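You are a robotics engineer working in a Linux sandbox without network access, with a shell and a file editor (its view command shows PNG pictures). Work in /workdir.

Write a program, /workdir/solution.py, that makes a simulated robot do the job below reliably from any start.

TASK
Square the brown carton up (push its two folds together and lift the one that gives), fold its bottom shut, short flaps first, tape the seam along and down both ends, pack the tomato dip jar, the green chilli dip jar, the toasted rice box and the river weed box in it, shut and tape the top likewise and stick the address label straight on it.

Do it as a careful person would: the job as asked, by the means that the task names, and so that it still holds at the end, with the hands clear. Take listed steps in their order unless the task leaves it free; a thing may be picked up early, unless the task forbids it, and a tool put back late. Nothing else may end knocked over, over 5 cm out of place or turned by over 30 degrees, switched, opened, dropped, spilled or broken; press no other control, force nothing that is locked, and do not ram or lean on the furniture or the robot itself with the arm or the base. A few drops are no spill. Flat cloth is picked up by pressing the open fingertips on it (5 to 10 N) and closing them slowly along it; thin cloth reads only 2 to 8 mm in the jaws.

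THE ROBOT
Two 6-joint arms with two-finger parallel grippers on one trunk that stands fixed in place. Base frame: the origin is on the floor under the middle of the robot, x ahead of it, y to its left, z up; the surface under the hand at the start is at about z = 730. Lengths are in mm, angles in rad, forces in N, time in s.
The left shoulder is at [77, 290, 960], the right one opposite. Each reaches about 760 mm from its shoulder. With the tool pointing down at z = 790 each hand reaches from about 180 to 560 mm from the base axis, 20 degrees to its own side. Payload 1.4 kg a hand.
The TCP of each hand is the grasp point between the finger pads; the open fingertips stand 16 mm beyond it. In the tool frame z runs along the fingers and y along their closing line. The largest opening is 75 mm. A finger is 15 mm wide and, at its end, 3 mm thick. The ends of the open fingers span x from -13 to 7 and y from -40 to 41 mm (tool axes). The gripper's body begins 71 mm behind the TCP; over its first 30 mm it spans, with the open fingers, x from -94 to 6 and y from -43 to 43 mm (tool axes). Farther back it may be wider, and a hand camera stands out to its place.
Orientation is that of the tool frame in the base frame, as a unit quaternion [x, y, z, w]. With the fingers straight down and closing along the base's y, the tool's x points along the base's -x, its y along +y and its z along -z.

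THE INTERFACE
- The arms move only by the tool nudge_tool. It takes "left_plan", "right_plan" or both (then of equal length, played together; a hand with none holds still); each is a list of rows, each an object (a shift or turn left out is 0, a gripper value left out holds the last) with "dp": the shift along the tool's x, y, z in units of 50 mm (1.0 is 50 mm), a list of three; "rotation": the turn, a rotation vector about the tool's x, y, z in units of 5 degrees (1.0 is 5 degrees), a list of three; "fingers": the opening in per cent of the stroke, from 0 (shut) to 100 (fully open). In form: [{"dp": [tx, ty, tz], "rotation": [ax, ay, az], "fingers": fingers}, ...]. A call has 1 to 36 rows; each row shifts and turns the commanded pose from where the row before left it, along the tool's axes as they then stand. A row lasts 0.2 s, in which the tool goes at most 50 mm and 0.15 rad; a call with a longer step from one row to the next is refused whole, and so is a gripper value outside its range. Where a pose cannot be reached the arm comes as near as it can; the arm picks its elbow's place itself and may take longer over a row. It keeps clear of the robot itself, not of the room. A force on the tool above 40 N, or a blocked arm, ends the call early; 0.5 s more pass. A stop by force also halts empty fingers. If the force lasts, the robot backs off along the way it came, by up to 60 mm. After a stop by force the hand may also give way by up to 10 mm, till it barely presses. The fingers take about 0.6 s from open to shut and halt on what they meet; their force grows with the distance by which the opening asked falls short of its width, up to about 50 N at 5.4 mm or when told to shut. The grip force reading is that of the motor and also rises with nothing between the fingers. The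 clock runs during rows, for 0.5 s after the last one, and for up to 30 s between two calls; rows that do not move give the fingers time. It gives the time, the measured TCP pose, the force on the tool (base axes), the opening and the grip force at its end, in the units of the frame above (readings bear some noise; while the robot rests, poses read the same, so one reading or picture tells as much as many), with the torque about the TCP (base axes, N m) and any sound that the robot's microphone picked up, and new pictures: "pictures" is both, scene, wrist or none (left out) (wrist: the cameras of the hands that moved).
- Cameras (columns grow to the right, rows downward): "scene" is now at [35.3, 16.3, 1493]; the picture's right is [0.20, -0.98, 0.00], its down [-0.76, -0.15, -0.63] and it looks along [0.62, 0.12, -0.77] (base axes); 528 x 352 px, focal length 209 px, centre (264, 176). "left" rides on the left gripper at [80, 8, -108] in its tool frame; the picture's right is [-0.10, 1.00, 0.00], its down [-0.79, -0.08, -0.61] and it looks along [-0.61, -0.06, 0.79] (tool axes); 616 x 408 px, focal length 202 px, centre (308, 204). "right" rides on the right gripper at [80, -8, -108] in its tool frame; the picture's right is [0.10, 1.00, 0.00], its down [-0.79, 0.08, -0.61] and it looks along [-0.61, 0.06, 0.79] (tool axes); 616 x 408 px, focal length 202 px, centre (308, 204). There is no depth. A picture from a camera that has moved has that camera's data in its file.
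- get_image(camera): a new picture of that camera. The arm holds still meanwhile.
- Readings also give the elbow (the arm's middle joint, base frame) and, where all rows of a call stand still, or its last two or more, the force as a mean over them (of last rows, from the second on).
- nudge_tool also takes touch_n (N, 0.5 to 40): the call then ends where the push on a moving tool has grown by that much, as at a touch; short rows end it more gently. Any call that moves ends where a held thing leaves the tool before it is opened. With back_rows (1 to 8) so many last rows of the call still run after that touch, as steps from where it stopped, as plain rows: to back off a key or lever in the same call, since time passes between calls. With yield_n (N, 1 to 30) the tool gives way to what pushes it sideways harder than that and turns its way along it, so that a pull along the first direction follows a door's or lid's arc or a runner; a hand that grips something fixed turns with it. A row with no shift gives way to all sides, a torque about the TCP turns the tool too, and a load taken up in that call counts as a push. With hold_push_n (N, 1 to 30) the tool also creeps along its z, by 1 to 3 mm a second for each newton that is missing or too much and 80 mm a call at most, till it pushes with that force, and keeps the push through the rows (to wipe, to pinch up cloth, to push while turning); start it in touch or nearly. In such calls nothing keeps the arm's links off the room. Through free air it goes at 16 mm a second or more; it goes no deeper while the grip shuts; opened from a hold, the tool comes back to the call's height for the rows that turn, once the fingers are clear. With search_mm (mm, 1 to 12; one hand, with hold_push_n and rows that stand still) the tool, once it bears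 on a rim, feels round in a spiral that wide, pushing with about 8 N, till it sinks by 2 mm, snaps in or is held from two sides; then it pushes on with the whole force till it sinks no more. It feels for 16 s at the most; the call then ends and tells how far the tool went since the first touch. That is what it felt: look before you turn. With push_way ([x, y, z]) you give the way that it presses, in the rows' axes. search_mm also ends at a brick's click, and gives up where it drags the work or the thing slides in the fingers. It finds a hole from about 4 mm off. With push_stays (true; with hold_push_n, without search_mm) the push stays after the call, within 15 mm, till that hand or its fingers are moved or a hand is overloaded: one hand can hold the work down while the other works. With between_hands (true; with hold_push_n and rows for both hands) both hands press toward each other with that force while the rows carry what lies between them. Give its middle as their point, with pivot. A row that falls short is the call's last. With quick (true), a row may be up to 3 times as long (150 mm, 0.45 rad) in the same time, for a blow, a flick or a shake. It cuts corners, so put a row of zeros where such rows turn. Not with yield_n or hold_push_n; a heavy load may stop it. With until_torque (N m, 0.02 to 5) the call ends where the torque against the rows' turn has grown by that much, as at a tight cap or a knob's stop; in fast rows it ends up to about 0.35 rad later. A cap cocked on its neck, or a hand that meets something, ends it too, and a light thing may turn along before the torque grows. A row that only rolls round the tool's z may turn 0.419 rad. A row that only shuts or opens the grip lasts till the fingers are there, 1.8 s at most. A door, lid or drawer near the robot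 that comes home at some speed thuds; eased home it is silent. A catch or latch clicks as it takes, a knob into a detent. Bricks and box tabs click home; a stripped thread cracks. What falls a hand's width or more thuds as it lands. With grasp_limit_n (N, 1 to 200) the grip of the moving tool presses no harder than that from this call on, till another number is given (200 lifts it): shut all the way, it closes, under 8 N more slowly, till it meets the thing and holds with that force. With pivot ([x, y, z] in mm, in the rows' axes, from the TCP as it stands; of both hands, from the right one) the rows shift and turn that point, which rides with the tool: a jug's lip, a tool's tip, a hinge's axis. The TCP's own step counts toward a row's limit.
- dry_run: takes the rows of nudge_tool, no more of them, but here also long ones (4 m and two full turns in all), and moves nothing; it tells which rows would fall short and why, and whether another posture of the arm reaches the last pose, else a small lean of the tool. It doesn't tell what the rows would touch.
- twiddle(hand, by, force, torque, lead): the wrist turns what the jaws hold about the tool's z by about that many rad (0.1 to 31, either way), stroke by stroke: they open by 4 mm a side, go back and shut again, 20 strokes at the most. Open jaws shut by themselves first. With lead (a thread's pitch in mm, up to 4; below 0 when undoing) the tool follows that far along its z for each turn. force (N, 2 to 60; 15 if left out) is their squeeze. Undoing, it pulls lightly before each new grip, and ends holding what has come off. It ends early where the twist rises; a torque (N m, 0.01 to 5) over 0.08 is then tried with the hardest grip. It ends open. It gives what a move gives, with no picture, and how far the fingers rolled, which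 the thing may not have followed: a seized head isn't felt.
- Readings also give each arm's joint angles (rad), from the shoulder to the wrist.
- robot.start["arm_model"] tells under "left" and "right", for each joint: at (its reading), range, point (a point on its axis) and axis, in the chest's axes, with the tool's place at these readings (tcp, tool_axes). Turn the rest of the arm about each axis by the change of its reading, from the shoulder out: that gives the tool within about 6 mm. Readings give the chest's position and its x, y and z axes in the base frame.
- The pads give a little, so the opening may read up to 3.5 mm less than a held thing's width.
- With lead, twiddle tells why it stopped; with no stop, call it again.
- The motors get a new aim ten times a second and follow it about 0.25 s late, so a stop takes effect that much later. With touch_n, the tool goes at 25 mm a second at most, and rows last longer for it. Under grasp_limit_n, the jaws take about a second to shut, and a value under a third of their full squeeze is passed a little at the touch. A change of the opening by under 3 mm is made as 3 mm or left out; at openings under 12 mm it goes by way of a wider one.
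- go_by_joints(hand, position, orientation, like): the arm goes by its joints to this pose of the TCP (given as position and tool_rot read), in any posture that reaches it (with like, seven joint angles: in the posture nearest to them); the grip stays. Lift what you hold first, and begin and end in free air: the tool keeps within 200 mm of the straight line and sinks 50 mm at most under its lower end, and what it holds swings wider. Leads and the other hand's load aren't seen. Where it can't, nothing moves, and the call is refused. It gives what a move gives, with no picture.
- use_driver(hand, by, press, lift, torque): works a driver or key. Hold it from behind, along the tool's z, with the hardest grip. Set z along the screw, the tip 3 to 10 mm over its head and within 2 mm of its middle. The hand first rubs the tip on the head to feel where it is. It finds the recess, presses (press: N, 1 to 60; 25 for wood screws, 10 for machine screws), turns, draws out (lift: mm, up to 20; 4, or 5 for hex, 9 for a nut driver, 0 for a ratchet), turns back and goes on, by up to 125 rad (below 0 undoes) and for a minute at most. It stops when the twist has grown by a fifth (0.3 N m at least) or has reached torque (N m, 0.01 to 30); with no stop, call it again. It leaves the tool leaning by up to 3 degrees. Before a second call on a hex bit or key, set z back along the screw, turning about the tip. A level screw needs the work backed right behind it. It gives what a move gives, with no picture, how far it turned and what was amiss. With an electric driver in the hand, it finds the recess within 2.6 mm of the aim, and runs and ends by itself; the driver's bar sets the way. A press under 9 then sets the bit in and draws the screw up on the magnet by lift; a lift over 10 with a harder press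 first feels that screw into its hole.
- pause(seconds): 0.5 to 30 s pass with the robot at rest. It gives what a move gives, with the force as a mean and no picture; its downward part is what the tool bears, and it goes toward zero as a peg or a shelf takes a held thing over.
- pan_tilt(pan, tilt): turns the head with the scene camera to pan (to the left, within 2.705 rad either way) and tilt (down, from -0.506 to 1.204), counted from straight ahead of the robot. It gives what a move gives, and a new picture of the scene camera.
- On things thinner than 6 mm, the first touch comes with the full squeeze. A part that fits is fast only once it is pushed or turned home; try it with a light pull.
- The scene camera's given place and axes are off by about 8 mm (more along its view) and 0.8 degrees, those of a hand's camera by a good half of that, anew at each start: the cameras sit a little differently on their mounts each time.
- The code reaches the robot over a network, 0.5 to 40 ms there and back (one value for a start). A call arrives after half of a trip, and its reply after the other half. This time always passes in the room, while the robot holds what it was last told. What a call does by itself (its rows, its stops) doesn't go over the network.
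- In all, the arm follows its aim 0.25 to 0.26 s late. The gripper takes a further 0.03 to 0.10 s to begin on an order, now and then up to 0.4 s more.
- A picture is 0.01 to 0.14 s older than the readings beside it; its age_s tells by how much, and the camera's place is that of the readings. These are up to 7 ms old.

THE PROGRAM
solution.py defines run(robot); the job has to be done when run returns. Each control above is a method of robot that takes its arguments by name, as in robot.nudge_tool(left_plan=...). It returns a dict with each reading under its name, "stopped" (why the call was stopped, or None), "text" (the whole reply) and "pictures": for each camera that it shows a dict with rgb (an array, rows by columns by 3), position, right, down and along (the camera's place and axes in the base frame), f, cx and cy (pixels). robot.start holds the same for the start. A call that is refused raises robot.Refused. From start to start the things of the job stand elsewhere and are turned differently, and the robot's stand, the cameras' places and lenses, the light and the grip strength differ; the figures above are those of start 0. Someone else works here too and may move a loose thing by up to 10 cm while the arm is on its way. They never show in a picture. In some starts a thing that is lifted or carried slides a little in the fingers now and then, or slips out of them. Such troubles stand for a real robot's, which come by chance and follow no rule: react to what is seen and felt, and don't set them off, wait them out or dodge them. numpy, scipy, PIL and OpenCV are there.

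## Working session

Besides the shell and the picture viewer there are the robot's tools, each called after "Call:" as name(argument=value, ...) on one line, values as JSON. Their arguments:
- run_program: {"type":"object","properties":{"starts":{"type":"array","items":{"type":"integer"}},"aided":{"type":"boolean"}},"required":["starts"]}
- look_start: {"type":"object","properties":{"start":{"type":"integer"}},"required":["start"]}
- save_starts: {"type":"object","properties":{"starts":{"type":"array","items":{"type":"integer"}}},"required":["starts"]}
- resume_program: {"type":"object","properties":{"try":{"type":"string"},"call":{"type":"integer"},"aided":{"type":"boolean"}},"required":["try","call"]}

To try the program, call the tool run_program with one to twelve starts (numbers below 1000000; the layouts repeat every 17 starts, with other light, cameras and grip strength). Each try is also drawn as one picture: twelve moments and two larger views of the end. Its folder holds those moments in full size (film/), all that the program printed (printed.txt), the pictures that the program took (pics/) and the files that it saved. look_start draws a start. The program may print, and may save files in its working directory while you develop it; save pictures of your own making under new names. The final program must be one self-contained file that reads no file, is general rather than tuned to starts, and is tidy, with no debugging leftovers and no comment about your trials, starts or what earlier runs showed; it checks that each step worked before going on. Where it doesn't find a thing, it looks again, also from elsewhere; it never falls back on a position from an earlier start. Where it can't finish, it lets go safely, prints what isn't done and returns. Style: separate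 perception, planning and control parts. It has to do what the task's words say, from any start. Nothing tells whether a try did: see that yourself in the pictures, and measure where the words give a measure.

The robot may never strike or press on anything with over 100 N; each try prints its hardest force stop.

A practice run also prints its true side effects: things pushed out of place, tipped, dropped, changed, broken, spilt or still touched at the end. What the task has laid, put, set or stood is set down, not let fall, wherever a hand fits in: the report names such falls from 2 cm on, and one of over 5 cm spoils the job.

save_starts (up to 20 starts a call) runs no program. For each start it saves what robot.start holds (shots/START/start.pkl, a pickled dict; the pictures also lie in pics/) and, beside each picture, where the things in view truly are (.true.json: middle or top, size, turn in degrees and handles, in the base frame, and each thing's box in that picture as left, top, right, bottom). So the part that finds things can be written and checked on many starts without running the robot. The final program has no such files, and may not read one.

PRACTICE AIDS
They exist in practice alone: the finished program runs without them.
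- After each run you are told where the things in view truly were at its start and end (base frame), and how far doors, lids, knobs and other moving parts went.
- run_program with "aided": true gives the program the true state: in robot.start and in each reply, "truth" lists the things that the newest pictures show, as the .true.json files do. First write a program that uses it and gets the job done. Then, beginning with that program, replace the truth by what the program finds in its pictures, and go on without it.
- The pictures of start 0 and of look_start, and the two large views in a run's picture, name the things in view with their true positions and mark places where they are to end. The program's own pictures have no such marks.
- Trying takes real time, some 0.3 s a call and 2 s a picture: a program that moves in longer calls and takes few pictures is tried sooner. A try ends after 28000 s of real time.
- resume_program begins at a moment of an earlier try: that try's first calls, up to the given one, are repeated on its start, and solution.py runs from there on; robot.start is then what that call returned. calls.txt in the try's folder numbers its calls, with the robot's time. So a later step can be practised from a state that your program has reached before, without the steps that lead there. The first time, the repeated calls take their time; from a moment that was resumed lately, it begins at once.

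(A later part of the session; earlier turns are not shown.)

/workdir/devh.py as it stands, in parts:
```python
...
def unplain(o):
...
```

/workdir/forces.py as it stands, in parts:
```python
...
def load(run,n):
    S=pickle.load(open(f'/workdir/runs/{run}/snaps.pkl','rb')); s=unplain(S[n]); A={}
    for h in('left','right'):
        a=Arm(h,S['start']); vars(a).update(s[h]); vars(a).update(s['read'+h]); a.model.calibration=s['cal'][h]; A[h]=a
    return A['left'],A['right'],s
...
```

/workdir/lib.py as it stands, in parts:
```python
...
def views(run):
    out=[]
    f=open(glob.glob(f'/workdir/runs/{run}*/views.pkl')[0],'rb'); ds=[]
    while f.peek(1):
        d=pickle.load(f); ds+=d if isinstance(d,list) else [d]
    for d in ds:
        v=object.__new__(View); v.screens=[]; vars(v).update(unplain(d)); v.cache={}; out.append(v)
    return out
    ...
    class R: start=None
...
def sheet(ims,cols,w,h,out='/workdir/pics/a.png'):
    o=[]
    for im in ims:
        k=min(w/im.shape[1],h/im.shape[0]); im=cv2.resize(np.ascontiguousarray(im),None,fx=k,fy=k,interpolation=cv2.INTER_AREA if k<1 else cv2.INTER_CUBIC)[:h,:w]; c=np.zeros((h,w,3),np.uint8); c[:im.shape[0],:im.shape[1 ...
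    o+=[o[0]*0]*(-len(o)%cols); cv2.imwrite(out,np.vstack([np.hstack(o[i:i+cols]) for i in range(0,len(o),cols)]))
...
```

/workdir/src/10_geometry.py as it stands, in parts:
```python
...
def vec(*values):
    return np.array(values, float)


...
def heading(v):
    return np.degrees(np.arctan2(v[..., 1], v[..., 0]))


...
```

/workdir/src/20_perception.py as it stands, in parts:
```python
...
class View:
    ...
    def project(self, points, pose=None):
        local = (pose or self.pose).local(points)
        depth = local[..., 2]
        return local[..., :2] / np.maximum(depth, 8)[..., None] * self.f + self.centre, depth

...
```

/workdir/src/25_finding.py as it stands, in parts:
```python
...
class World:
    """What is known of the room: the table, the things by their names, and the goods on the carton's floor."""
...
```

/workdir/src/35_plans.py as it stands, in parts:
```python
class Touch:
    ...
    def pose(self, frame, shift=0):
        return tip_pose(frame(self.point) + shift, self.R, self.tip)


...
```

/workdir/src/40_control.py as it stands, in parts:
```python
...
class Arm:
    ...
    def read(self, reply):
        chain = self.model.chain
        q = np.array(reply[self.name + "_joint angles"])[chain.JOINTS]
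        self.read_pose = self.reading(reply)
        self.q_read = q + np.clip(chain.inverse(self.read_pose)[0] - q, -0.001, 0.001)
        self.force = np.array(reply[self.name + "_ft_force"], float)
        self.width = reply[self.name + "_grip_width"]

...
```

```bash
cd /workdir && grep -c "STOP.*left the tool" runs/1[01]*_start*/log.txt runs/12*/log.txt | grep -v ":0"; grep -n "SQUEEZE\|WEIGHT" src/10_geometry.py; sed -n '/^class Jar/,/^GOODS/p' src/10_geometry.py; cat src/40_control.py
```

```text
runs/114_start11/log.txt:1
runs/116_start14/log.txt:1
runs/122_start36/log.txt:1
runs/122_start39/log.txt:1
runs/122_start40/log.txt:1
runs/122_start42/log.txt:2
runs/122_start43/log.txt:1
runs/122_start47/log.txt:1
396:    PRINT, SQUEEZE, GIRTH = 0.0, 200.0, 45.0
397:    WEIGHT, BALANCE = 0.0, np.zeros(3)
448:    PRINT, SQUEEZE, GIRTH = 50.0, 12.0, 42.0
481:    GIRTH, WEIGHT, BALANCE = 22.0, 4.3, vec(30, -5, 25)
499:    FLAT, WEIGHT, GIRTH = 2.1, 1.0, 3.0
class Jar(Thing):
    def __init__(self, name, paint):
        super().__init__(name, [Solid(Pose((0, 0, 33)), (52, 52, 66), True)], [paint],
                         [Solid(Pose((0, 0, 58.5)), (43.5, 43.5, 15), True)], turns=[0])


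class Packet(Thing):
    """A small box. A white print, so many mm long, parts its paint."""
    PRINT, SQUEEZE, GIRTH = 50.0, 12.0, 42.0

    def __init__(self, name, paint, size):
        middle = Pose((0, 0, size[2] / 2))
        super().__init__(name, [Solid(middle, size)], [paint, "white"], [Solid(middle, vec(*size) - (1, 1.5, 1))])


GOODS = [Jar("tomato dip jar", "red"), Jar("green chilli dip jar", "green"),


# ======================================================================
# Control
# ======================================================================

class Arm:
    """One arm's state: what it was told, and where it truly is."""

    def __init__(self, name, start):
        self.name = name
        chain = Chain(name, start["arm_model"][name])
        reading = self.reading(start)
        self.model = ArmModel(chain, reading.inverse() * View(name, start["pictures"][name]).given)
        self.read(start)
        self.fingers = 100 * min(1, self.width / 75)
        self.load, self.held, self.holds = (0.0, np.zeros(3)), None, None
        self.forget_command()

    def reading(self, reply):
        rotation = Rotation.from_quat(reply[self.name + "_tool_rot"]).as_matrix()
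        return Pose(reply[self.name + "_position"], rotation)

    def read(self, reply):
        chain = self.model.chain
        q = np.array(reply[self.name + "_joint angles"])[chain.JOINTS]
        self.read_pose = self.reading(reply)
        self.q_read = q + np.clip(chain.inverse(self.read_pose)[0] - q, -0.001, 0.001)
        self.force = np.array(reply[self.name + "_ft_force"], float)
        self.width = reply[self.name + "_grip_width"]

    def forget_command(self):
        """Take the arm's present place for its command."""
        self.command, self.q_command = self.read_pose, self.q_read
        self.q_goal = self.model.true_joints(self.q_read)
        self.lead, self.push = np.zeros(6), np.zeros(3)
        self.trim, self.adrift, self.told_fingers = np.zeros(6), True, None

    def take(self, thing, hold):
        """Note that the hand holds a thing, both being where they are now."""
        hold.pose = thing.pose.inverse() * self.pose
        self.holds, self.held = (thing, hold), thing.balls(self.pose)
        self.load = (thing.WEIGHT, hold.pose.local(thing.BALANCE))

    def unload(self):
        """Note that the held thing's weight rests on something else."""
        self.load, self.trim = (0.0, np.zeros(3)), np.zeros(6)

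    @property
    def lost_hold(self):
        return self.holds is not None and abs(self.width - self.holds[0].GIRTH) > 10

    def carrying(self, q):
        """How far the joints must lead to bear what the hand holds."""
        weight, at = self.load
        return self.model.lead(q, weight * Z, at) if weight else 0

    @property
    def q_flexed(self):
        """The read joints, with the links' flex under the present load."""
        model = self.model
        load = (self.q_command - self.q_read) * model.STIFFNESS
        load -= np.clip(load, -0.04 * model.STIFFNESS ** 0.6, 0.04 * model.STIFFNESS ** 0.6)
        return self.q_read + model.sag(self.q_read) - load * model.FLEX

    @property
    def q(self):
        return self.q_flexed + self.model.calibration[:6]

    @property
    def pose(self):
        return self.model.forward(self.q)

    @property
    def goal(self):
        return self.model.forward(self.q_goal)

    @property
    def busy(self):
        return self.holds is not None or bool(self.push.any())

    @property
    def opening(self):
        """The opening that the fingers have, or will have."""
        return max(self.width, 0.75 * self.fingers)

    def balls(self, poses=None, opening=None):
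        """The balls that fill the arm at its goal, or at each of some poses."""
        q = self.q_goal if poses is None else self.model.inverse(Pose.stack(poses))[0]
        return body_balls(self.model, q, self.opening if opening is None else opening, self.held)

    def error(self, at=FINGERTIP):
        """The force that would bring a point of the tool to its goal."""
        return self.model.stiffness(self.q, at) @ (self.goal(at) - self.pose(at))

    def lead_of(self, push, at):
        """How far the command must lead the tool to exert a force."""
        return norm(np.linalg.solve(self.model.stiffness(self.q, at), push))

    @property
    def lag(self):
        """From where the tool is to where it should be."""
        return self.goal.p - self.pose.p


class Go:
    """A waypoint: a pose or joint angles, the opening in mm, and a force to exert."""

    def __init__(self, to=None, opening=None, push=None, at=FINGERTIP):
        self.to, self.opening, self.push, self.at = to, opening, push, at


class Rig:
    """Moves the arms in true coordinates and takes calibrated pictures."""

    def __init__(self, robot):
        self.robot = robot
        self.left, self.right = Arm("left", robot.start), Arm("right", robot.start)
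        self.arms = {"left": self.left, "right": self.right}
        self.calibration = Calibration({name: arm.model for name, arm in self.arms.items()})
        self.balances = {name: View(name, picture).balance() for name, picture in robot.start["pictures"].items()}
        self.heard = ""

    def call(self, control, **arguments):
        try:
            reply = getattr(self.robot, control)(**arguments)
        except self.robot.Refused as refusal:
            raise Trouble(f"the robot refused a call: {refusal}") from None
        if "left_position" in reply:
            for arm in self.arms.values():
                arm.read(reply)
        self.heard += "".join(line for line in reply["text"].splitlines() if line.startswith("heard"))
        return reply

    def look(self, camera):
        view = View(camera, self.call("get_image", camera=camera)["pictures"][camera])
        if camera in self.arms:
            view.q, view.opening = self.arms[camera].q_flexed, self.arms[camera].width
        view.pose = self.calibration.camera(view)
        view.cast, view.table_level = self.balances[camera]
        view.blockers = np.vstack([np.column_stack(body_balls(arm.model, arm.q, arm.width, arm.held))
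                                   for arm in self.arms.values()])
        return view

    def move(self, left=None, right=None, speed=150, spin=0.6, rest=0, **options):
        """Lead one or both arms through waypoints together."""
        ways = {arm: way if isinstance(way, list) else [way]
                for arm, way in ((self.left, left), (self.right, right)) if way is not None}
        steps = {arm: [(arm.q_goal, arm.lead, arm.fingers)] for arm in ways}
        for i in range(max(map(len, ways.values()))):
            legs = {arm: way[i] if i < len(way) else Go() for arm, way in ways.items()}
            legs = {arm: leg if isinstance(leg, Go) else Go(leg) for arm, leg in legs.items()}
            count = max(self.rows_needed(arm, steps[arm][-1], leg, speed / 5, spin / 5)
                        for arm, leg in legs.items())
            for arm, leg in legs.items():
                steps[arm] += self.interpolate(arm, steps[arm][-1], leg, count)
                arm.push = arm.push if leg.push is None else leg.push
        steps = {arm: rows[1:] + rows[-1:] * rest for arm, rows in steps.items()}
        for first in range(0, len(next(iter(steps.values()))), 36):
            self.play({arm: rows[first:first + 36] for arm, rows in steps.items()}, options)

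    @staticmethod
    def lead_for(arm, q, leg, lead):
        if leg.push is None:
            return lead
        lead = arm.model.lead(q, leg.push, leg.at)
        return lead / np.maximum(1, arm.model.strain(lead))

    @staticmethod
    def joints_along(arm, q, leg, parts):
        if leg.to is None:
            return np.tile(q, (len(parts), 1))
        if isinstance(leg.to, np.ndarray):
            return q + (leg.to - q) * parts[:, None]
        joints, margin = arm.model.inverse(arm.model.forward(q).towards(leg.to, parts))
        if margin[parts > 0].min() < -0.08:
            raise Trouble(f"the {arm.name} hand cannot reach a place")
        return joints

    def rows_needed(self, arm, before, leg, shift, angle):
        q, lead, _ = before
        parts = np.linspace(0, 1, 9)
        joints = self.joints_along(arm, q, leg, parts)
        joints = joints + lead + (self.lead_for(arm, joints, leg, lead) - lead) * parts[:, None]
        poses = arm.model.forward(joints)
        length, turned = 8 * np.max(poses[:-1].gap(poses[1:]), 1)
        swing = 8 * np.abs(np.diff(joints, axis=0)).max()
        return max(1, int(np.ceil(max(length / shift, turned / angle, swing / 0.25) - 1e-6)))

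    def interpolate(self, arm, before, leg, count):
        q, lead, fingers = before
        if leg.opening is not None:
            fingers = float(np.clip(leg.opening / 0.75, 0, 100))
        parts = np.arange(1, count + 1) / count
        joints = self.joints_along(arm, q, leg, parts)
        leads = lead + (self.lead_for(arm, joints, leg, lead) - lead) * parts[:, None]
        return [(q, lead, fingers) for q, lead in zip(joints, leads)]

    def play(self, steps, options):
        plans, ends = {}, {}
        for arm, rows in steps.items():
            plan, command, fingers, chain = [], arm.command, arm.told_fingers, arm.model.chain
            for q, lead, opening in rows:
                q_command = np.clip(arm.model.read_joints(q) + lead + arm.carrying(q) + arm.trim,
                                    chain.low + 0.003, chain.high - 0.003)
                pose = chain.forward(q_command)
                length, angle = command.gap(pose)
                pose = command.towards(pose, min(1, 49 / (length + 1e-6), 0.148 / (angle + 1e-6)))
                step = command.inverse() * pose
                plan.append({"dp": (step.p / 50).tolist(),
                             "rotation": (np.degrees(log_rot(step.R)) / 5).tolist()})
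                if opening != fingers:
                    plan[-1]["fingers"] = fingers = opening
                command = pose
            plans[arm.name + "_plan"], ends[arm] = plan, (command, q_command, *rows[-1])
        reply = self.call("nudge_tool", **plans, **options)
        shortfalls = [float(mm) + 200 * float(rad) for mm, rad in re.findall(r"short by ([\d.]+) mm and ([\d.]+) rad", reply["text"])]
        for arm, end in ends.items():
            arm.command, arm.q_command, arm.q_goal, arm.lead, arm.fingers = end
            arm.told_fingers, arm.adrift = arm.fingers, arm.adrift or bool(shortfalls)
            if reply["stopped"]:
                arm.forget_command()
        if reply["stopped"]:
            raise Trouble(f"a move ended early: {reply['stopped']}")
        if max(shortfalls, default=0) > 45:
            raise Trouble("a place was out of reach")

    def anchor(self, arm):
        """In free air, give the command as an absolute pose: stops and limits make it drift."""
        arm.trim, arm.adrift = np.zeros(6), False
        arm.q_command = arm.model.read_joints(arm.q_goal) + arm.carrying(arm.q_goal)
        arm.command = arm.model.chain.forward(arm.q_command)
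        reply = self.call("go_by_joints", hand=arm.name, position=arm.command.p.tolist(),
                          orientation=Rotation.from_matrix(arm.command.R).as_quat().tolist(),
                          like=np.insert(arm.q_command, 2, 0).tolist())
        if reply["stopped"]:
            arm.forget_command()
            raise Trouble(f"a move ended early: {reply['stopped']}")

    def settle(self, *arms, within=1.0, tries=3):
        """In free air, make up for friction and load till the tools are at their goals."""
        for _ in range(tries):
            late = [arm for arm in arms if np.linalg.norm(arm.lag) > within]
            if not late:
                return
            for arm in late:
                arm.trim = np.clip(arm.trim + 0.9 * (arm.q_goal - arm.q), -0.2, 0.2)
            self.move(**{arm.name: Go() for arm in late})

    def bear(self, speed=120, **legs):
        """Move tools that rest on something and change their forces, in steps that the robot allows."""
        arms = {self.arms[name]: leg for name, leg in legs.items()}
        before = {arm: (arm.goal, arm.push) for arm in arms}
        steps = max(arm.lead_of(leg.push - arm.push, leg.at) / (26 if arm.lead_of(leg.push, leg.at) < 70 else 13)
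                    for arm, leg in arms.items())
        for part in np.linspace(0, 1, 2 + int(steps))[1:]:
            self.move(speed=speed, **{arm.name: Go(arms[arm].to and pose.towards(arms[arm].to, part), arms[arm].opening,
                                                   push + (arms[arm].push - push) * part, arms[arm].at)
                                      for arm, (pose, push) in before.items()})

    def grip(self, arm, opening, **options):
        self.move(**{arm.name: Go(opening=opening)}, rest=1, **options)
```

```bash
cd /workdir && cat > /tmp/s.py <<'E'
exec(open('lib.py').read())
ims=[]
for s,n in ((47,647),(42,541),(42,623),(43,561),(40,329),(36,98)):
    V=views(f'122_start{s}')
    v=[v for v in V if v.n>n and v.name=='scene'][0]; print(s,n,v.n,[(t['name'],t['centre'],t['yaw'],t['tilt']) for t in v.truth if any(k in t['name'] for k in ('jar','gun','box'))])
    ims.append(v.rgb[40:300,80:470,::-1])
sheet(ims,3,585,390)
E
python - < /tmp/s.py; for s in 47 42; do grep -n "heard" runs/122_start$s/log.txt | tail -3; done; sed -n 565,572p runs/122_start47/log.txt | cut -c1-220; sed -n 261,268p runs/122_start40/log.txt | cut -c1-250;  sed -n 278,300p runs/122_start40/log.txt | cut -c1-250 | grep -v "lag\["
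```

```text
47 647 656 [('tomato dip jar', [483.0, -46.0, 770.0], 18.0, 0), ('green chilli dip jar', [-45.0, -211.0, 71.0], -62.0, 97), ('toasted rice box', [575.0, 175.0, 750.0], -55.0, 0), ('river weed box', [416.0, 167.0, 747.0], -154.0, 0)]
42 541 550 [('tomato dip jar', [465.0, 185.0, 763.0], -73.0, 0), ('green chilli dip jar', [337.0, 92.0, 763.0], 80.0, 0), ('toasted rice box', [393.0, 167.0, 750.0], -78.0, 0), ('river weed box', [544.0, 153.0, 747.0], -171.0, 0)]
42 623 632 [('tomato dip jar', [465.0, -50.0, 770.0], 55.0, 0), ('green chilli dip jar', [206.0, -107.0, 71.0], -50.0, 97), ('toasted rice box', [393.0, 167.0, 750.0], -78.0, 0), ('river weed box', [544.0, 153.0, 747.0], -171.0, 0)]
43 561 571 [('tomato dip jar', [471.0, -45.0, 770.0], -98.0, 0), ('green chilli dip jar', [569.0, 159.0, 763.0], 77.0, 0), ('toasted rice box', [329.0, 64.0, 750.0], 9.0, 0), ('river weed box', [481.0, 149.0, 747.0], -91.0, 0)]
40 329 338 [('tomato dip jar', [444.0, 52.0, 763.0], 50.0, 0), ('green chilli dip jar', [428.0, 117.0, 763.0], -171.0, 0), ('toasted rice box', [625.0, 68.0, 750.0], -97.0, 0), ('river weed box', [553.0, 143.0, 747.0], -113.0, 0)]
36 98 107 [('tomato dip jar', [-5656.0, 5799.0, -59967.0], 172.0, 0), ('green chilli dip jar', [488.0, 226.0, 763.0], -168.0, 0), ('toasted rice box', [480.0, 70.0, 750.0], 54.0, 0), ('river weed box', [588.0, 36.0, 747.0], -48.0, 0), ('red tape gun', [208.0, -339.0, 759.0], -38.0, 0)]
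450:[508]    >> heard: rip
454:[511]    >> heard: snap
582:[648]    >> heard: thud
401:[454]    >> heard: rip
405:[457]    >> heard: snap
566:[624]    >> heard: thud
[633]      R [477. -49. 786.] lag[2. 2. 2.] w42.9
[634]      R [477. -49. 785.] lag[3. 2. 3.] w54.8
[635]      R [471. -69. 972.] lag[-0.  1.  2.] w54.8
[637] find ['right'] None | moved None | TRUE [([483.0, -46.0, 770.0], 18.0, 0)]
[637] == tomato
[637] plan packing 0.0s Hold(right <[ 0.  0. 65.] x[-34.  94.   5.] z[  -2.    5. -100.]> 75) <[-77. -28.   0.] x[ -0. 100.   0.] z[  0.   0. 100.]>
[638]      R [ 404. -289.  849.] lag[-2.  1. -0.] w74.9
[640] find ['right'] green  [ 403. -285.  730.] yaw -32 | moved [ 1. -0. -0.] | TRUE [([404.0, -287.0, 763.0], 168.0, 0)]
[313]      R [ 516. -556.  746.] lag[-1.  1. -5.] w21.8
[314]      R [ 515. -554.  745.] lag[-0. -1. -2.] w21.8
[315]      R [ 513. -553.  743.] lag[ 1. -3. -0.] w54.9
[316]      R [ 487. -577.  799.] lag[ 1. -2.  5.] w54.9
[317] find ['right'] tape g [ 533. -517.  730.] yaw 41 | moved [-1.  2.  0.] | TRUE [([538.0, -514.0, 759.0], 41.0, 0)]
[318]      R [ 489. -582.  817.] lag[-2.  4. -8.] w54.9
[320] find ['right'] tape g [ 536. -515.  730.] yaw 40 | moved [ 2.  2. -0.] | TRUE [([538.0, -514.0, 759.0], 41.0, 0)]
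[321]      R [ 487. -575.  806.] lag[ 1. -0.  3.] w54.9
[329] !! tape1 Trouble('a move ended early: stopped in row 9 (right hand): the held thing left the tool; the commanded pose is now the measured one') tape:3151 go:2516 move:2495 move:2245 play:3482 play:2309
[339] plan stroke 0.0s Stroke(Hold(right <[-62. -16.  27.] x[94. -0. 34.] z[ 34.  -0. -94.]> 55) 82.0)
[339] !! tape1 Trouble('no way was found to reach the tape gun') tape:3147 wrapped:3550 gun_haul:1936 choose:1330 best_of:1325
[346] plan stroke 0.0s Stroke(Hold(right <[-62. -16.  27.] x[94. -0. 34.] z[ 34.  -0. -94.]> 55) 82.0)
[346] !! tape1 Trouble('no way was found to reach the tape gun') tape:3147 wrapped:3550 gun_haul:1936 choose:1330 best_of:1325
[353] plan stroke 0.0s Stroke(Hold(right <[-62. -16.  27.] x[97. -0. 24.] z[ 24.  -0. -97.]> 55) 82.0)
```

View /workdir/pics/a.png

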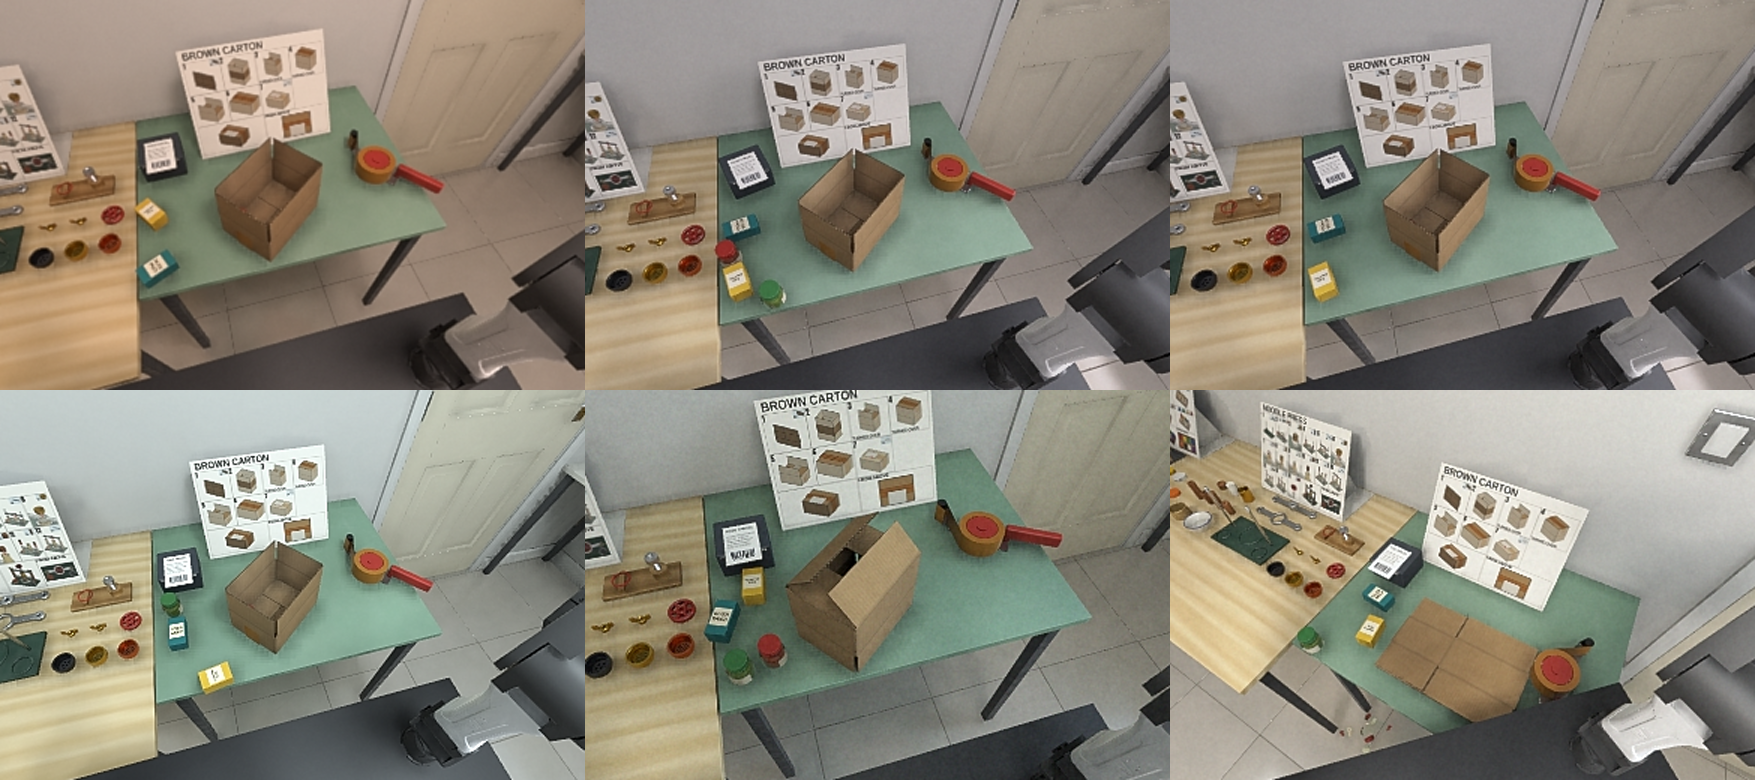

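```bash
cd /workdir; grep -v "lag\[" runs/122_start36/log.txt | sed -n 1,40p | cut -c1-250; sed -n '/^class Table/,/^class [A-Z]/p' src/2*.py
```

```text
[59] plan work_place 0.0s <[ 485. -130.  730.] x[ 64. -77.   0.] z[  0.   0. 100.]>
[59] == survey
[60] find [] carton [403. -82. 811.] yaw -134 Y[ 72. -70.  -0.] sh 2  | moved [-0.  1. -0.] | TRUE None
[60] plan fold_pitches 0.0s None
[60] plan squaring_place 1.5s <[410. -85. 730.] x[-24. -97.   0.] z[  0.   0. 100.]> 1.0
[61] plan move_away 0.8s Hold(left <[ 0.  0. 62.] x[-97.   0. -26.] z[ 26.   0. -97.]> 75) <[417. 235. 730.] x[100.   1.   0.] z[ -0.  -0. 100.]>
[65] find ['left'] tomato [549. 140. 730.] yaw 1 | moved [-4.  3. -0.] | TRUE [([557.0, 136.0, 763.0], 172.0, 0)]
[81]    >> heard: crash
[84] find ['left'] None | moved None | TRUE [([-5656.0, 5799.0, -59967.0], 172.0, 0)]
[86] find [] tomato [686. 146. 730.] yaw 0 | moved [269. -89.  -0.] | TRUE [([-5656.0, 5799.0, -59967.0], 172.0, 0)]
[86] plan move_away 0.7s Hold(left <[ 0.  0. 62.] x[-100.    0.    0.] z[   0.    0. -100.]> 75) <[469. 249. 730.] x[100.   2.   0.] z[ -0.  -0. 100.]>
[88] find ['left'] green  [495. 211. 730.] yaw 1 | moved [-3.  2. -0.] | TRUE [([502.0, 207.0, 763.0], -170.0, 0)]
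[98]    STOP stopped in row 2 (left hand): the held thing left the tool; the commanded pose is now the measured one
[98] !! square Trouble('a move ended early: stopped in row 2 (left hand): the held thing left the tool; the commanded pose is now the measured one') square_up:2793 make_room:2769 clear:2708 <genexpr>:2708 carry:2752 set_down:2618 go:2516 move:2495 mo
[109] find [] carton [402. -81. 811.] yaw -134 Y[ 72. -70.   1.] sh 1 Fb=5 Rb=-3 Rt=7 | moved [ 0. -0.  0.] | TRUE None
[109] plan fold_pitches 0.0s None
[109] plan squaring_place 1.4s <[410. -85. 730.] x[-24. -97.   0.] z[  0.   0. 100.]> 1.0
[110] plan move_away 0.7s Hold(left <[ 0.  0. 62.] x[-100.    0.    0.] z[   0.    0. -100.]> 75) <[469. 249. 730.] x[100.   2.   0.] z[ -0.  -0. 100.]>
[113] find ['left'] green  [480. 228. 730.] yaw 0 | moved [-15.  17.  -0.] | TRUE [([488.0, 226.0, 763.0], -168.0, 0)]
[113] plan move_away 0.7s Hold(left <[ 0.  0. 62.] x[-100.    0.    0.] z[   0.    0. -100.]> 75) <[469. 249. 730.] x[100.   1.   0.] z[ -0.   0. 100.]>
[115] find ['left'] green  [481. 229. 730.] yaw 1 | moved [ 0.  1. -0.] | TRUE [([488.0, 226.0, 763.0], -168.0, 0)]
[134] find ['left'] green  [469. 249. 730.] yaw 1 | moved [ 0.  0. -0.] | TRUE [([477.0, 248.0, 763.0], -168.0, 0)]
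[134] plan move_away 1.0s Hold(left <[ 0.  0. 36.] x[  0.  97. -26.] z[ -0. -26. -97.]> 75) <[568. 217. 730.] x[59. 81.  0.] z[ -0.  -0. 100.]>
[136] find ['left'] toaste [475.  74. 730.] yaw 54 | moved [-3.  2. -0.] | TRUE [([480.0, 70.0, 750.0], 54.0, 0)]
[151] find ['left'] toaste [567. 218. 730.] yaw 54 | moved [-1.  1. -0.] | TRUE [([575.0, 212.0, 750.0], 53.0, 0)]
[151] plan move_away 0.7s Hold(left <[ 0. 24. 31.] x[  4. -98.  17.] z[-20. -17. -96.]> 59.0) <[388. 196. 730.] x[-95.  30.  -0.] z[ -0.  -0. 100.]>
[153] find ['left'] river  [584.  39. 730.] yaw 132 | moved [-2.  1. -0.] | TRUE [([588.0, 36.0, 747.0], -48.0, 0)]
[167]    >> heard: thud
[170] find ['left'] None | moved None | TRUE [([245.0, 197.0, 17.0], 28.0, 180)]
[172] find [] None | moved None | TRUE [([245.0, 197.0, 17.0], 28.0, 180)]
[175] find ['right'] None | moved None | TRUE [([245.0, 197.0, 17.0], 28.0, 180)]
[178] find ['right'] None | moved None | TRUE [([245.0, 197.0, 17.0], 28.0, 180)]
[183] find ['left'] None | moved None | TRUE [([245.0, 197.0, 17.0], 28.0, 180)]
[186] find ['left'] None | moved None | TRUE []
[187] !! square Trouble('the river weed box was not found') square_up:2793 make_room:2769 clear:2708 <genexpr>:2708 carry:2752 locate:2551
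[196] find [] carton [402. -81. 812.] yaw -134 Y[ 72. -70.   1.] sh 1 Fb=6 Rb=-5 Rt=8 Bb=-3 Lb=3 | moved [ 0. -0.  0.] | TRUE None
[196] plan fold_pitches 0.0s None
[196] plan squaring_place 1.5s <[410. -85. 730.] x[-24. -97.   0.] z[  0.   0. 100.]> 1.0
[197] plan fold_pitches 0.0s None
[197] plan carton_drag 0.2s Touch([-70. -80.   8.] z[   0.    0. -100.] x[-64. -77.   0.]) Touch([35. 80.  8.] z[   0.    0. -100.] x[ 42. -91.   0.])
class Table:
    """The green table and what bounds it. Its x points to the wall, its y to the left."""

    def __init__(self, view):
        x, y = np.meshgrid(np.arange(0, 1250, 4.0), np.arange(-1000, 700, 4.0), indexing="ij")
        points = np.stack([x, y, 0 * x + TABLE], -1)
        pixels = view.project(points)[0]
        green, white = (view.sample(view.likeness(paint), pixels, 0) > 0.5 for paint in ("table", "white"))
        green = cv2.morphologyEx(green.astype(np.uint8), cv2.MORPH_OPEN, np.ones((3, 3)))
        labels = cv2.connectedComponents(cv2.dilate(green, np.ones((7, 7))))[1] * green
        if not green.any():
            raise Trouble("the table is not in sight")
        top = points[labels == np.argmax(np.bincount(labels[labels > 0])), :2]
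        middle, size, angle = cv2.minAreaRect(np.float32(top))
        yaw = wrap(angle + 90 * (size[0] > size[1]), 180)
        self.pose, self.half = on_table(*middle, yaw), vec(min(size), max(size)) / 2
        if not (200 < self.half[0] and self.half[1] < 600):
            raise Trouble("the table is not wholly in sight")
        self.leaflet = self.find_leaflet(self.pose.local(points), white)

    def find_leaflet(self, local, white):
        """The pose of the foot of the instruction sheet that leans at the back, and its width."""
        white = white & (np.abs(local[..., :2]) < self.half - 10).all(-1)
        labels = cv2.connectedComponents(cv2.morphologyEx(white.astype(np.uint8), cv2.MORPH_CLOSE, np.ones((3, 3))))[1]
        blobs = [local[labels == k] for k in range(1, labels.max() + 1)]
        sheet = max(blobs, key=lambda blob: np.ptp(blob[:, 1]), default=np.zeros((1, 3)))
        if np.ptp(sheet[:, 1]) < 250:
            return self.pose * Pose((self.half[0] - 200, 0, 0)), 2 * self.half[1]
        front = np.percentile(sheet[:, 0], 1)
        foot = sheet[sheet[:, 0] < front + 35, 1]
        return self.pose * Pose((front, (foot.min() + foot.max()) / 2, 0)), np.ptp(foot)

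    def inset(self, points):
        """How far points lie within the table's edges."""
        return (self.half - np.abs(self.pose.local(points)[..., :2])).min(-1)

    def in_use(self, point):
        """Whether a point lies over the table and not behind the leaflet's foot."""
        local, span = self.leaflet[0].local(point), self.leaflet[1]
        return self.inset(point) > -15 and (local[0] < 30 or abs(local[1]) > span / 2)

    def solids(self):
        """The wall, the leaflet, and room for whatever stands on the table to the left."""
        (depth, width), (foot, span) = self.half, self.leaflet
        return [Solid(self.pose * Pose((depth + 100, 0, 300)), (200, 2400, 800)),
                Solid(foot * Pose(vec(0, 0, 0), ry(26)) * Pose((30, 0, 150)), (64, span + 10, 304)),
                Solid(self.pose * Pose((0, width + 335, 0)), (2 * depth, 600, 80)),
                Solid(self.pose * Pose((130, width + 580, 0)), (2 * depth - 200, 600, 440))]


def silhouette(view, bodies):
    mask = np.zeros(view.rgb.shape[:2], np.uint8)
    for body in bodies:
        hull = cv2.convexHull(np.int32(np.clip(16 * (view.project(body)[0] - 0.5), -1e6, 1e6)))
        cv2.fillConvexPoly(mask, hull, 1, shift=4)
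    return mask > 0


def patches(view, paint, gap):
    """The convex outlines of a paint's patches; parts that are under gap pixels apart count as one."""
    painted = cv2.morphologyEx(np.uint8(view.likeness(paint) > 0.5), cv2.MORPH_OPEN, np.ones((2, 2)), anchor=(0, 0))
    labels = cv2.connectedComponents(cv2.dilate(painted, np.ones((gap, gap))))[1]
    return [cv2.convexHull(cv2.findNonZero(np.uint8(labels[window] == k) & painted[window])
                           + (window[1].start, window[0].start))
            for k, window in enumerate(find_objects(labels), 1)]


def search(view, thing, allowed):
    """Seek a thing anywhere on the table, resting as it did. Returns the best fit, or None."""
    bodies = thing.bodies()
    anchor = (np.vstack(bodies) if isinstance(thing, Carton) else bodies[0]).mean(0)
    area = cv2.contourArea(cv2.convexHull(np.float32(np.vstack(bodies)[:, :2])))
    labels, places, guesses = np.zeros(view.rgb.shape[:2], np.int32), [], []
    for outline in patches(view, thing.paints[0], 1 + int(thing.PRINT * view.f / (view.pose.p[2] - anchor[2] + 60))):
        moments = cv2.moments(outline)
        if moments["m00"] > 10:
            place = view.at_height(vec(moments["m10"], moments["m01"]) / moments["m00"] + 0.5, anchor[2])
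            if 0.12 < moments["m00"] * (norm(place - view.pose.p) / view.f) ** 2 / area < 8 and allowed(place):
                places.append(place)
                cv2.fillConvexPoly(labels, outline, len(places))
    sizes = np.bincount(labels.ravel())
    for place in places:
        for turn in thing.turns:
            mask = silhouette(view, [(body - anchor) @ rz(turn).T + place for body in bodies])
            touched = np.unique(labels[mask])
            overlap = (mask & (labels > 0)).sum() / (mask.sum() + sizes[touched[touched > 0]].sum() + 1)
            guesses.append((overlap, thing.pose.turned(rz(turn), anchor).moved(place - anchor)))
    guesses.sort(key=lambda guess: -guess[0])
    fits = [Fit([view], thing.at(pose), leeway(15, 12), 30 if area > 2e4 else 14)
            for overlap, pose in guesses[:4] if overlap > max(0.15, 0.7 * guesses[0][0])]
    fits = [fit for fit in fits if fit.quality > 0.45 and fit.count > 7 and allowed(fit.thing.pose.p)]
    return max(fits, key=lambda fit: fit.quality, default=None)


def right_way_round(view, carton):
    """The flat carton, turned so that the slits between its flaps lie where they are seen."""
    def darkness(guess):
        x, y = np.meshgrid(np.arange(33, 58, 2.0), [-110, -95, -80, -65, 65, 80, 95, 110])
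        points = guess.pose(np.stack([x, y, 0 * x + 10 - Carton.HALF[2]], -1))
        level = view.sample(view.colours()[..., 0], view.project(points)[0])
        return np.nanmedian(1 - level.min(1) / level.max(1))
    other = carton.at(carton.pose.turned(rz(180), carton.pose((Carton.WIDTH / 2, 0, 0))))
    return max((carton, other), key=darkness)


class World:
```

```bash
cd /workdir && cat > /tmp/s.py <<'E'
exec(open('lib.py').read())
ims=[]
for s in (36,34,38,39,44,49):
    V=views(f'122_start{s}')
    sn=pickle.load(open(glob.glob(f'runs/122_start{s}/snaps.pkl')[0],'rb'))
    w=World(); vars(w).update(unplain(sn['survey']['world'])); t=w.table
    v=[v for v in V if v.n>=sn['survey']['n'] and v.name=='scene'][0]
    print(s,t.pose.p.round(),round(heading(t.pose.R[:,0]),1),t.half.round())
    im=cv2.resize(v.rgb[...,::-1],None,fx=2,fy=2,interpolation=cv2.INTER_CUBIC)
    c=t.pose(vec((-1,-1,0),(-1,1,0),(1,1,0),(1,-1,0))*np.r_[t.half,0])
    cv2.polylines(im,[np.int32(v.project(c)[0]*2)],True,(0,0,255),1,cv2.LINE_AA)
    ims.append(im[80:600,160:940])
sheet(ims,3,585,390)
E
python - < /tmp/s.py
```

```text
36 [ 402. -195.  730.] -18.0 [258. 492.]
34 [ 564. -189.  730.] -0.8 [313. 391.]
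38 [ 668. -232.  730.] 0.0 [320. 392.]
39 [ 670. -180.  730.] 0.0 [330. 404.]
44 [ 578. -182.  730.] -0.4 [320. 397.]
49 [ 584. -144.  730.] -1.1 [331. 408.]
```

View /workdir/pics/a.png

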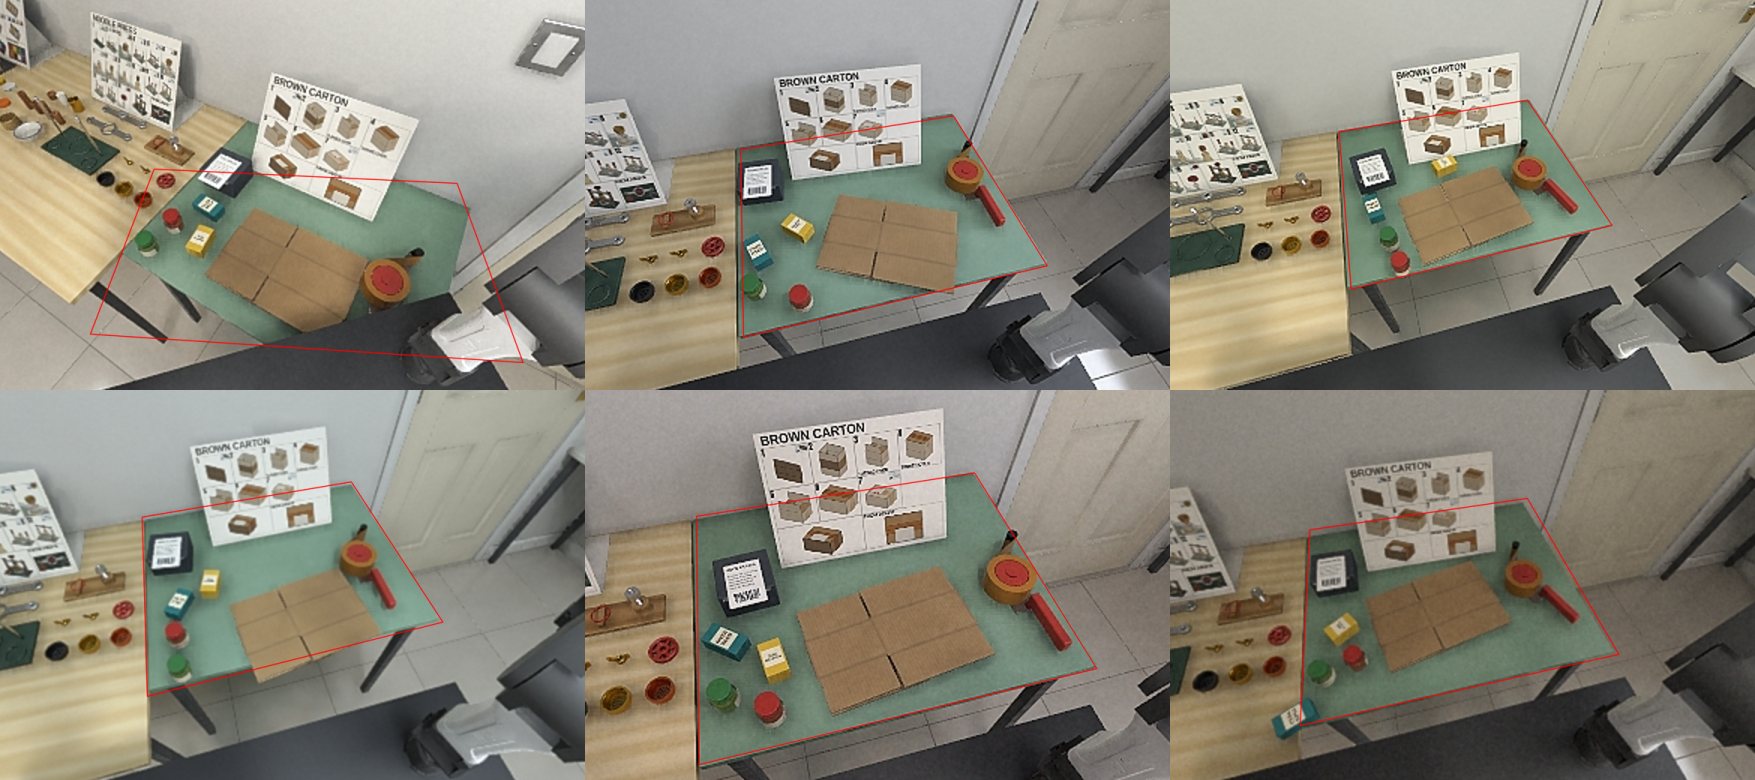

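```bash
cd /workdir && n=$(grep -n "== square" runs/122_start44/log.txt | cut -d: -f1); sed -n "$((n-2)),$((n+26))p" runs/122_start44/log.txt | cut -c1-330; cat > /tmp/s.py <<'E'
exec(open('lib.py').read())
V=views('122_start44'); sn=pickle.load(open(glob.glob(f'runs/122_start44/snaps.pkl')[0],'rb')); n=sn['square']['n']
vs=[v for v in V if v.n>=n-2][:6]; print([(v.n,v.name) for v in vs])
sheet([v.rgb[...,::-1] for v in vs],3,585,390)
E
python - < /tmp/s.py
```

```text
[186]      R [ 134. -565.  983.] lag[-2. -0.  2.] w48.1
[190] find ['left'] carton [414. -75. 809.] yaw -81 Y[99. 16. -1.] sh 90 Rt=7 Bb=4 Lb=6 | moved [-6.  2. -3.] | TRUE None
[190] == square
[190] plan upend 0.3s back Hold(left <[ 0. 53.  0.] x[-87. -50.   0.] z[ 50. -87.   0.]> 70) -35.0 <[445. -70. 854.] x[ 64. -77.   0.] z[77. 64.  0.]>
[191]      L [285. -76. 901.] lag[0. 1. 2.] w70.4
[193] find ['left'] carton [417. -78. 810.] yaw -81 Y[99. 16. -1.] sh 90 Rt=8 Lb=5 | moved [ 3. -3.  0.] | TRUE carton [421. -76. 809.] yaw -81 Y[99. 16. -0.] sh 90 
[194]      L [287. -79. 905.] lag[0. 0. 2.] w70.4
[195]      L [287. -79. 907.] lag[ 1.  0. -0.] w70.4
[196]      L [289. -78. 907.] lag[-1. -1. -0.] w70.4
[197]      L [288. -79. 907.] lag[-0.  0. -0.] w70.4
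[198]      L [ 328. -101.  882.] lag[ 3.  1. -2.] w70.4
[199]      L [339. -96. 913.] lag[ 1. -2.  5.] w43.7
[200]      L [ 342. -100.  927.] lag[-2.  1. -9.] w2.8
[201]      L [497. -36. 991.] lag[-14. -11. -29.] w2.8
[202]      L [529. -26. 989.] lag[-20.  -1. -48.] w2.5
[203]      L [536. -31. 988.] lag[-28.   4. -47.] w2.8 J0.11@3
[204]      L [544. -35. 987.] lag[-35.   8. -47.] w2.8 J0.20@3
[205]      L [507. -34. 939.] lag[2. 7. 2.] w29.9
[206]      L [487.  -5. 986.] lag[3. 1. 7.] w29.7
[208] find ['left'] carton [450. -54. 861.] yaw -45 Y[ 11.  11. -99.] sh 87 Fb=-8 Ft=7 Rb=-5 Bt=-8 Lb=3 | moved [ 5. 16.  7.] | TRUE carton [457. -56. 868.] yaw -46 Y[ 16.  16. -97.] sh 88 Bb=-3
[210] plan shift 0.0s front Hold(right <[ 0. 53.  0.] x[ 98. -17.   0.] z[-17. -98.   0.]> 40)
[211]      L [236. 431. 986.] lag[-1.  1. -1.] w29.7
[212]      R [ 364. -124.  984.] lag[ 3. -3. -1.] w40.0
[214] find ['right'] None | moved None | TRUE carton [499. -18. 873.] yaw -47 Y[-11.  16. -98.] sh 88 Bb=-6
[215]      R [ 130. -565.  985.] lag[ 2.  0. -0.] w40.0
[216] find [] None | moved None | TRUE None
[217]      R [ 343. -114. 1000.] lag[ 2. -1. -1.] w40.0
[219] find ['right'] None | moved None | TRUE carton [499. -18. 873.] yaw -47 Y[-11.  16. -98.] sh 88 Bb=-6
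[220]      R [ 291.  -33. 1002.] lag[1. 1. 1.] w40.0
[(188, 'scene'), (189, 'left'), (190, 'scene'), (192, 'left'), (193, 'scene'), (207, 'left')]
```

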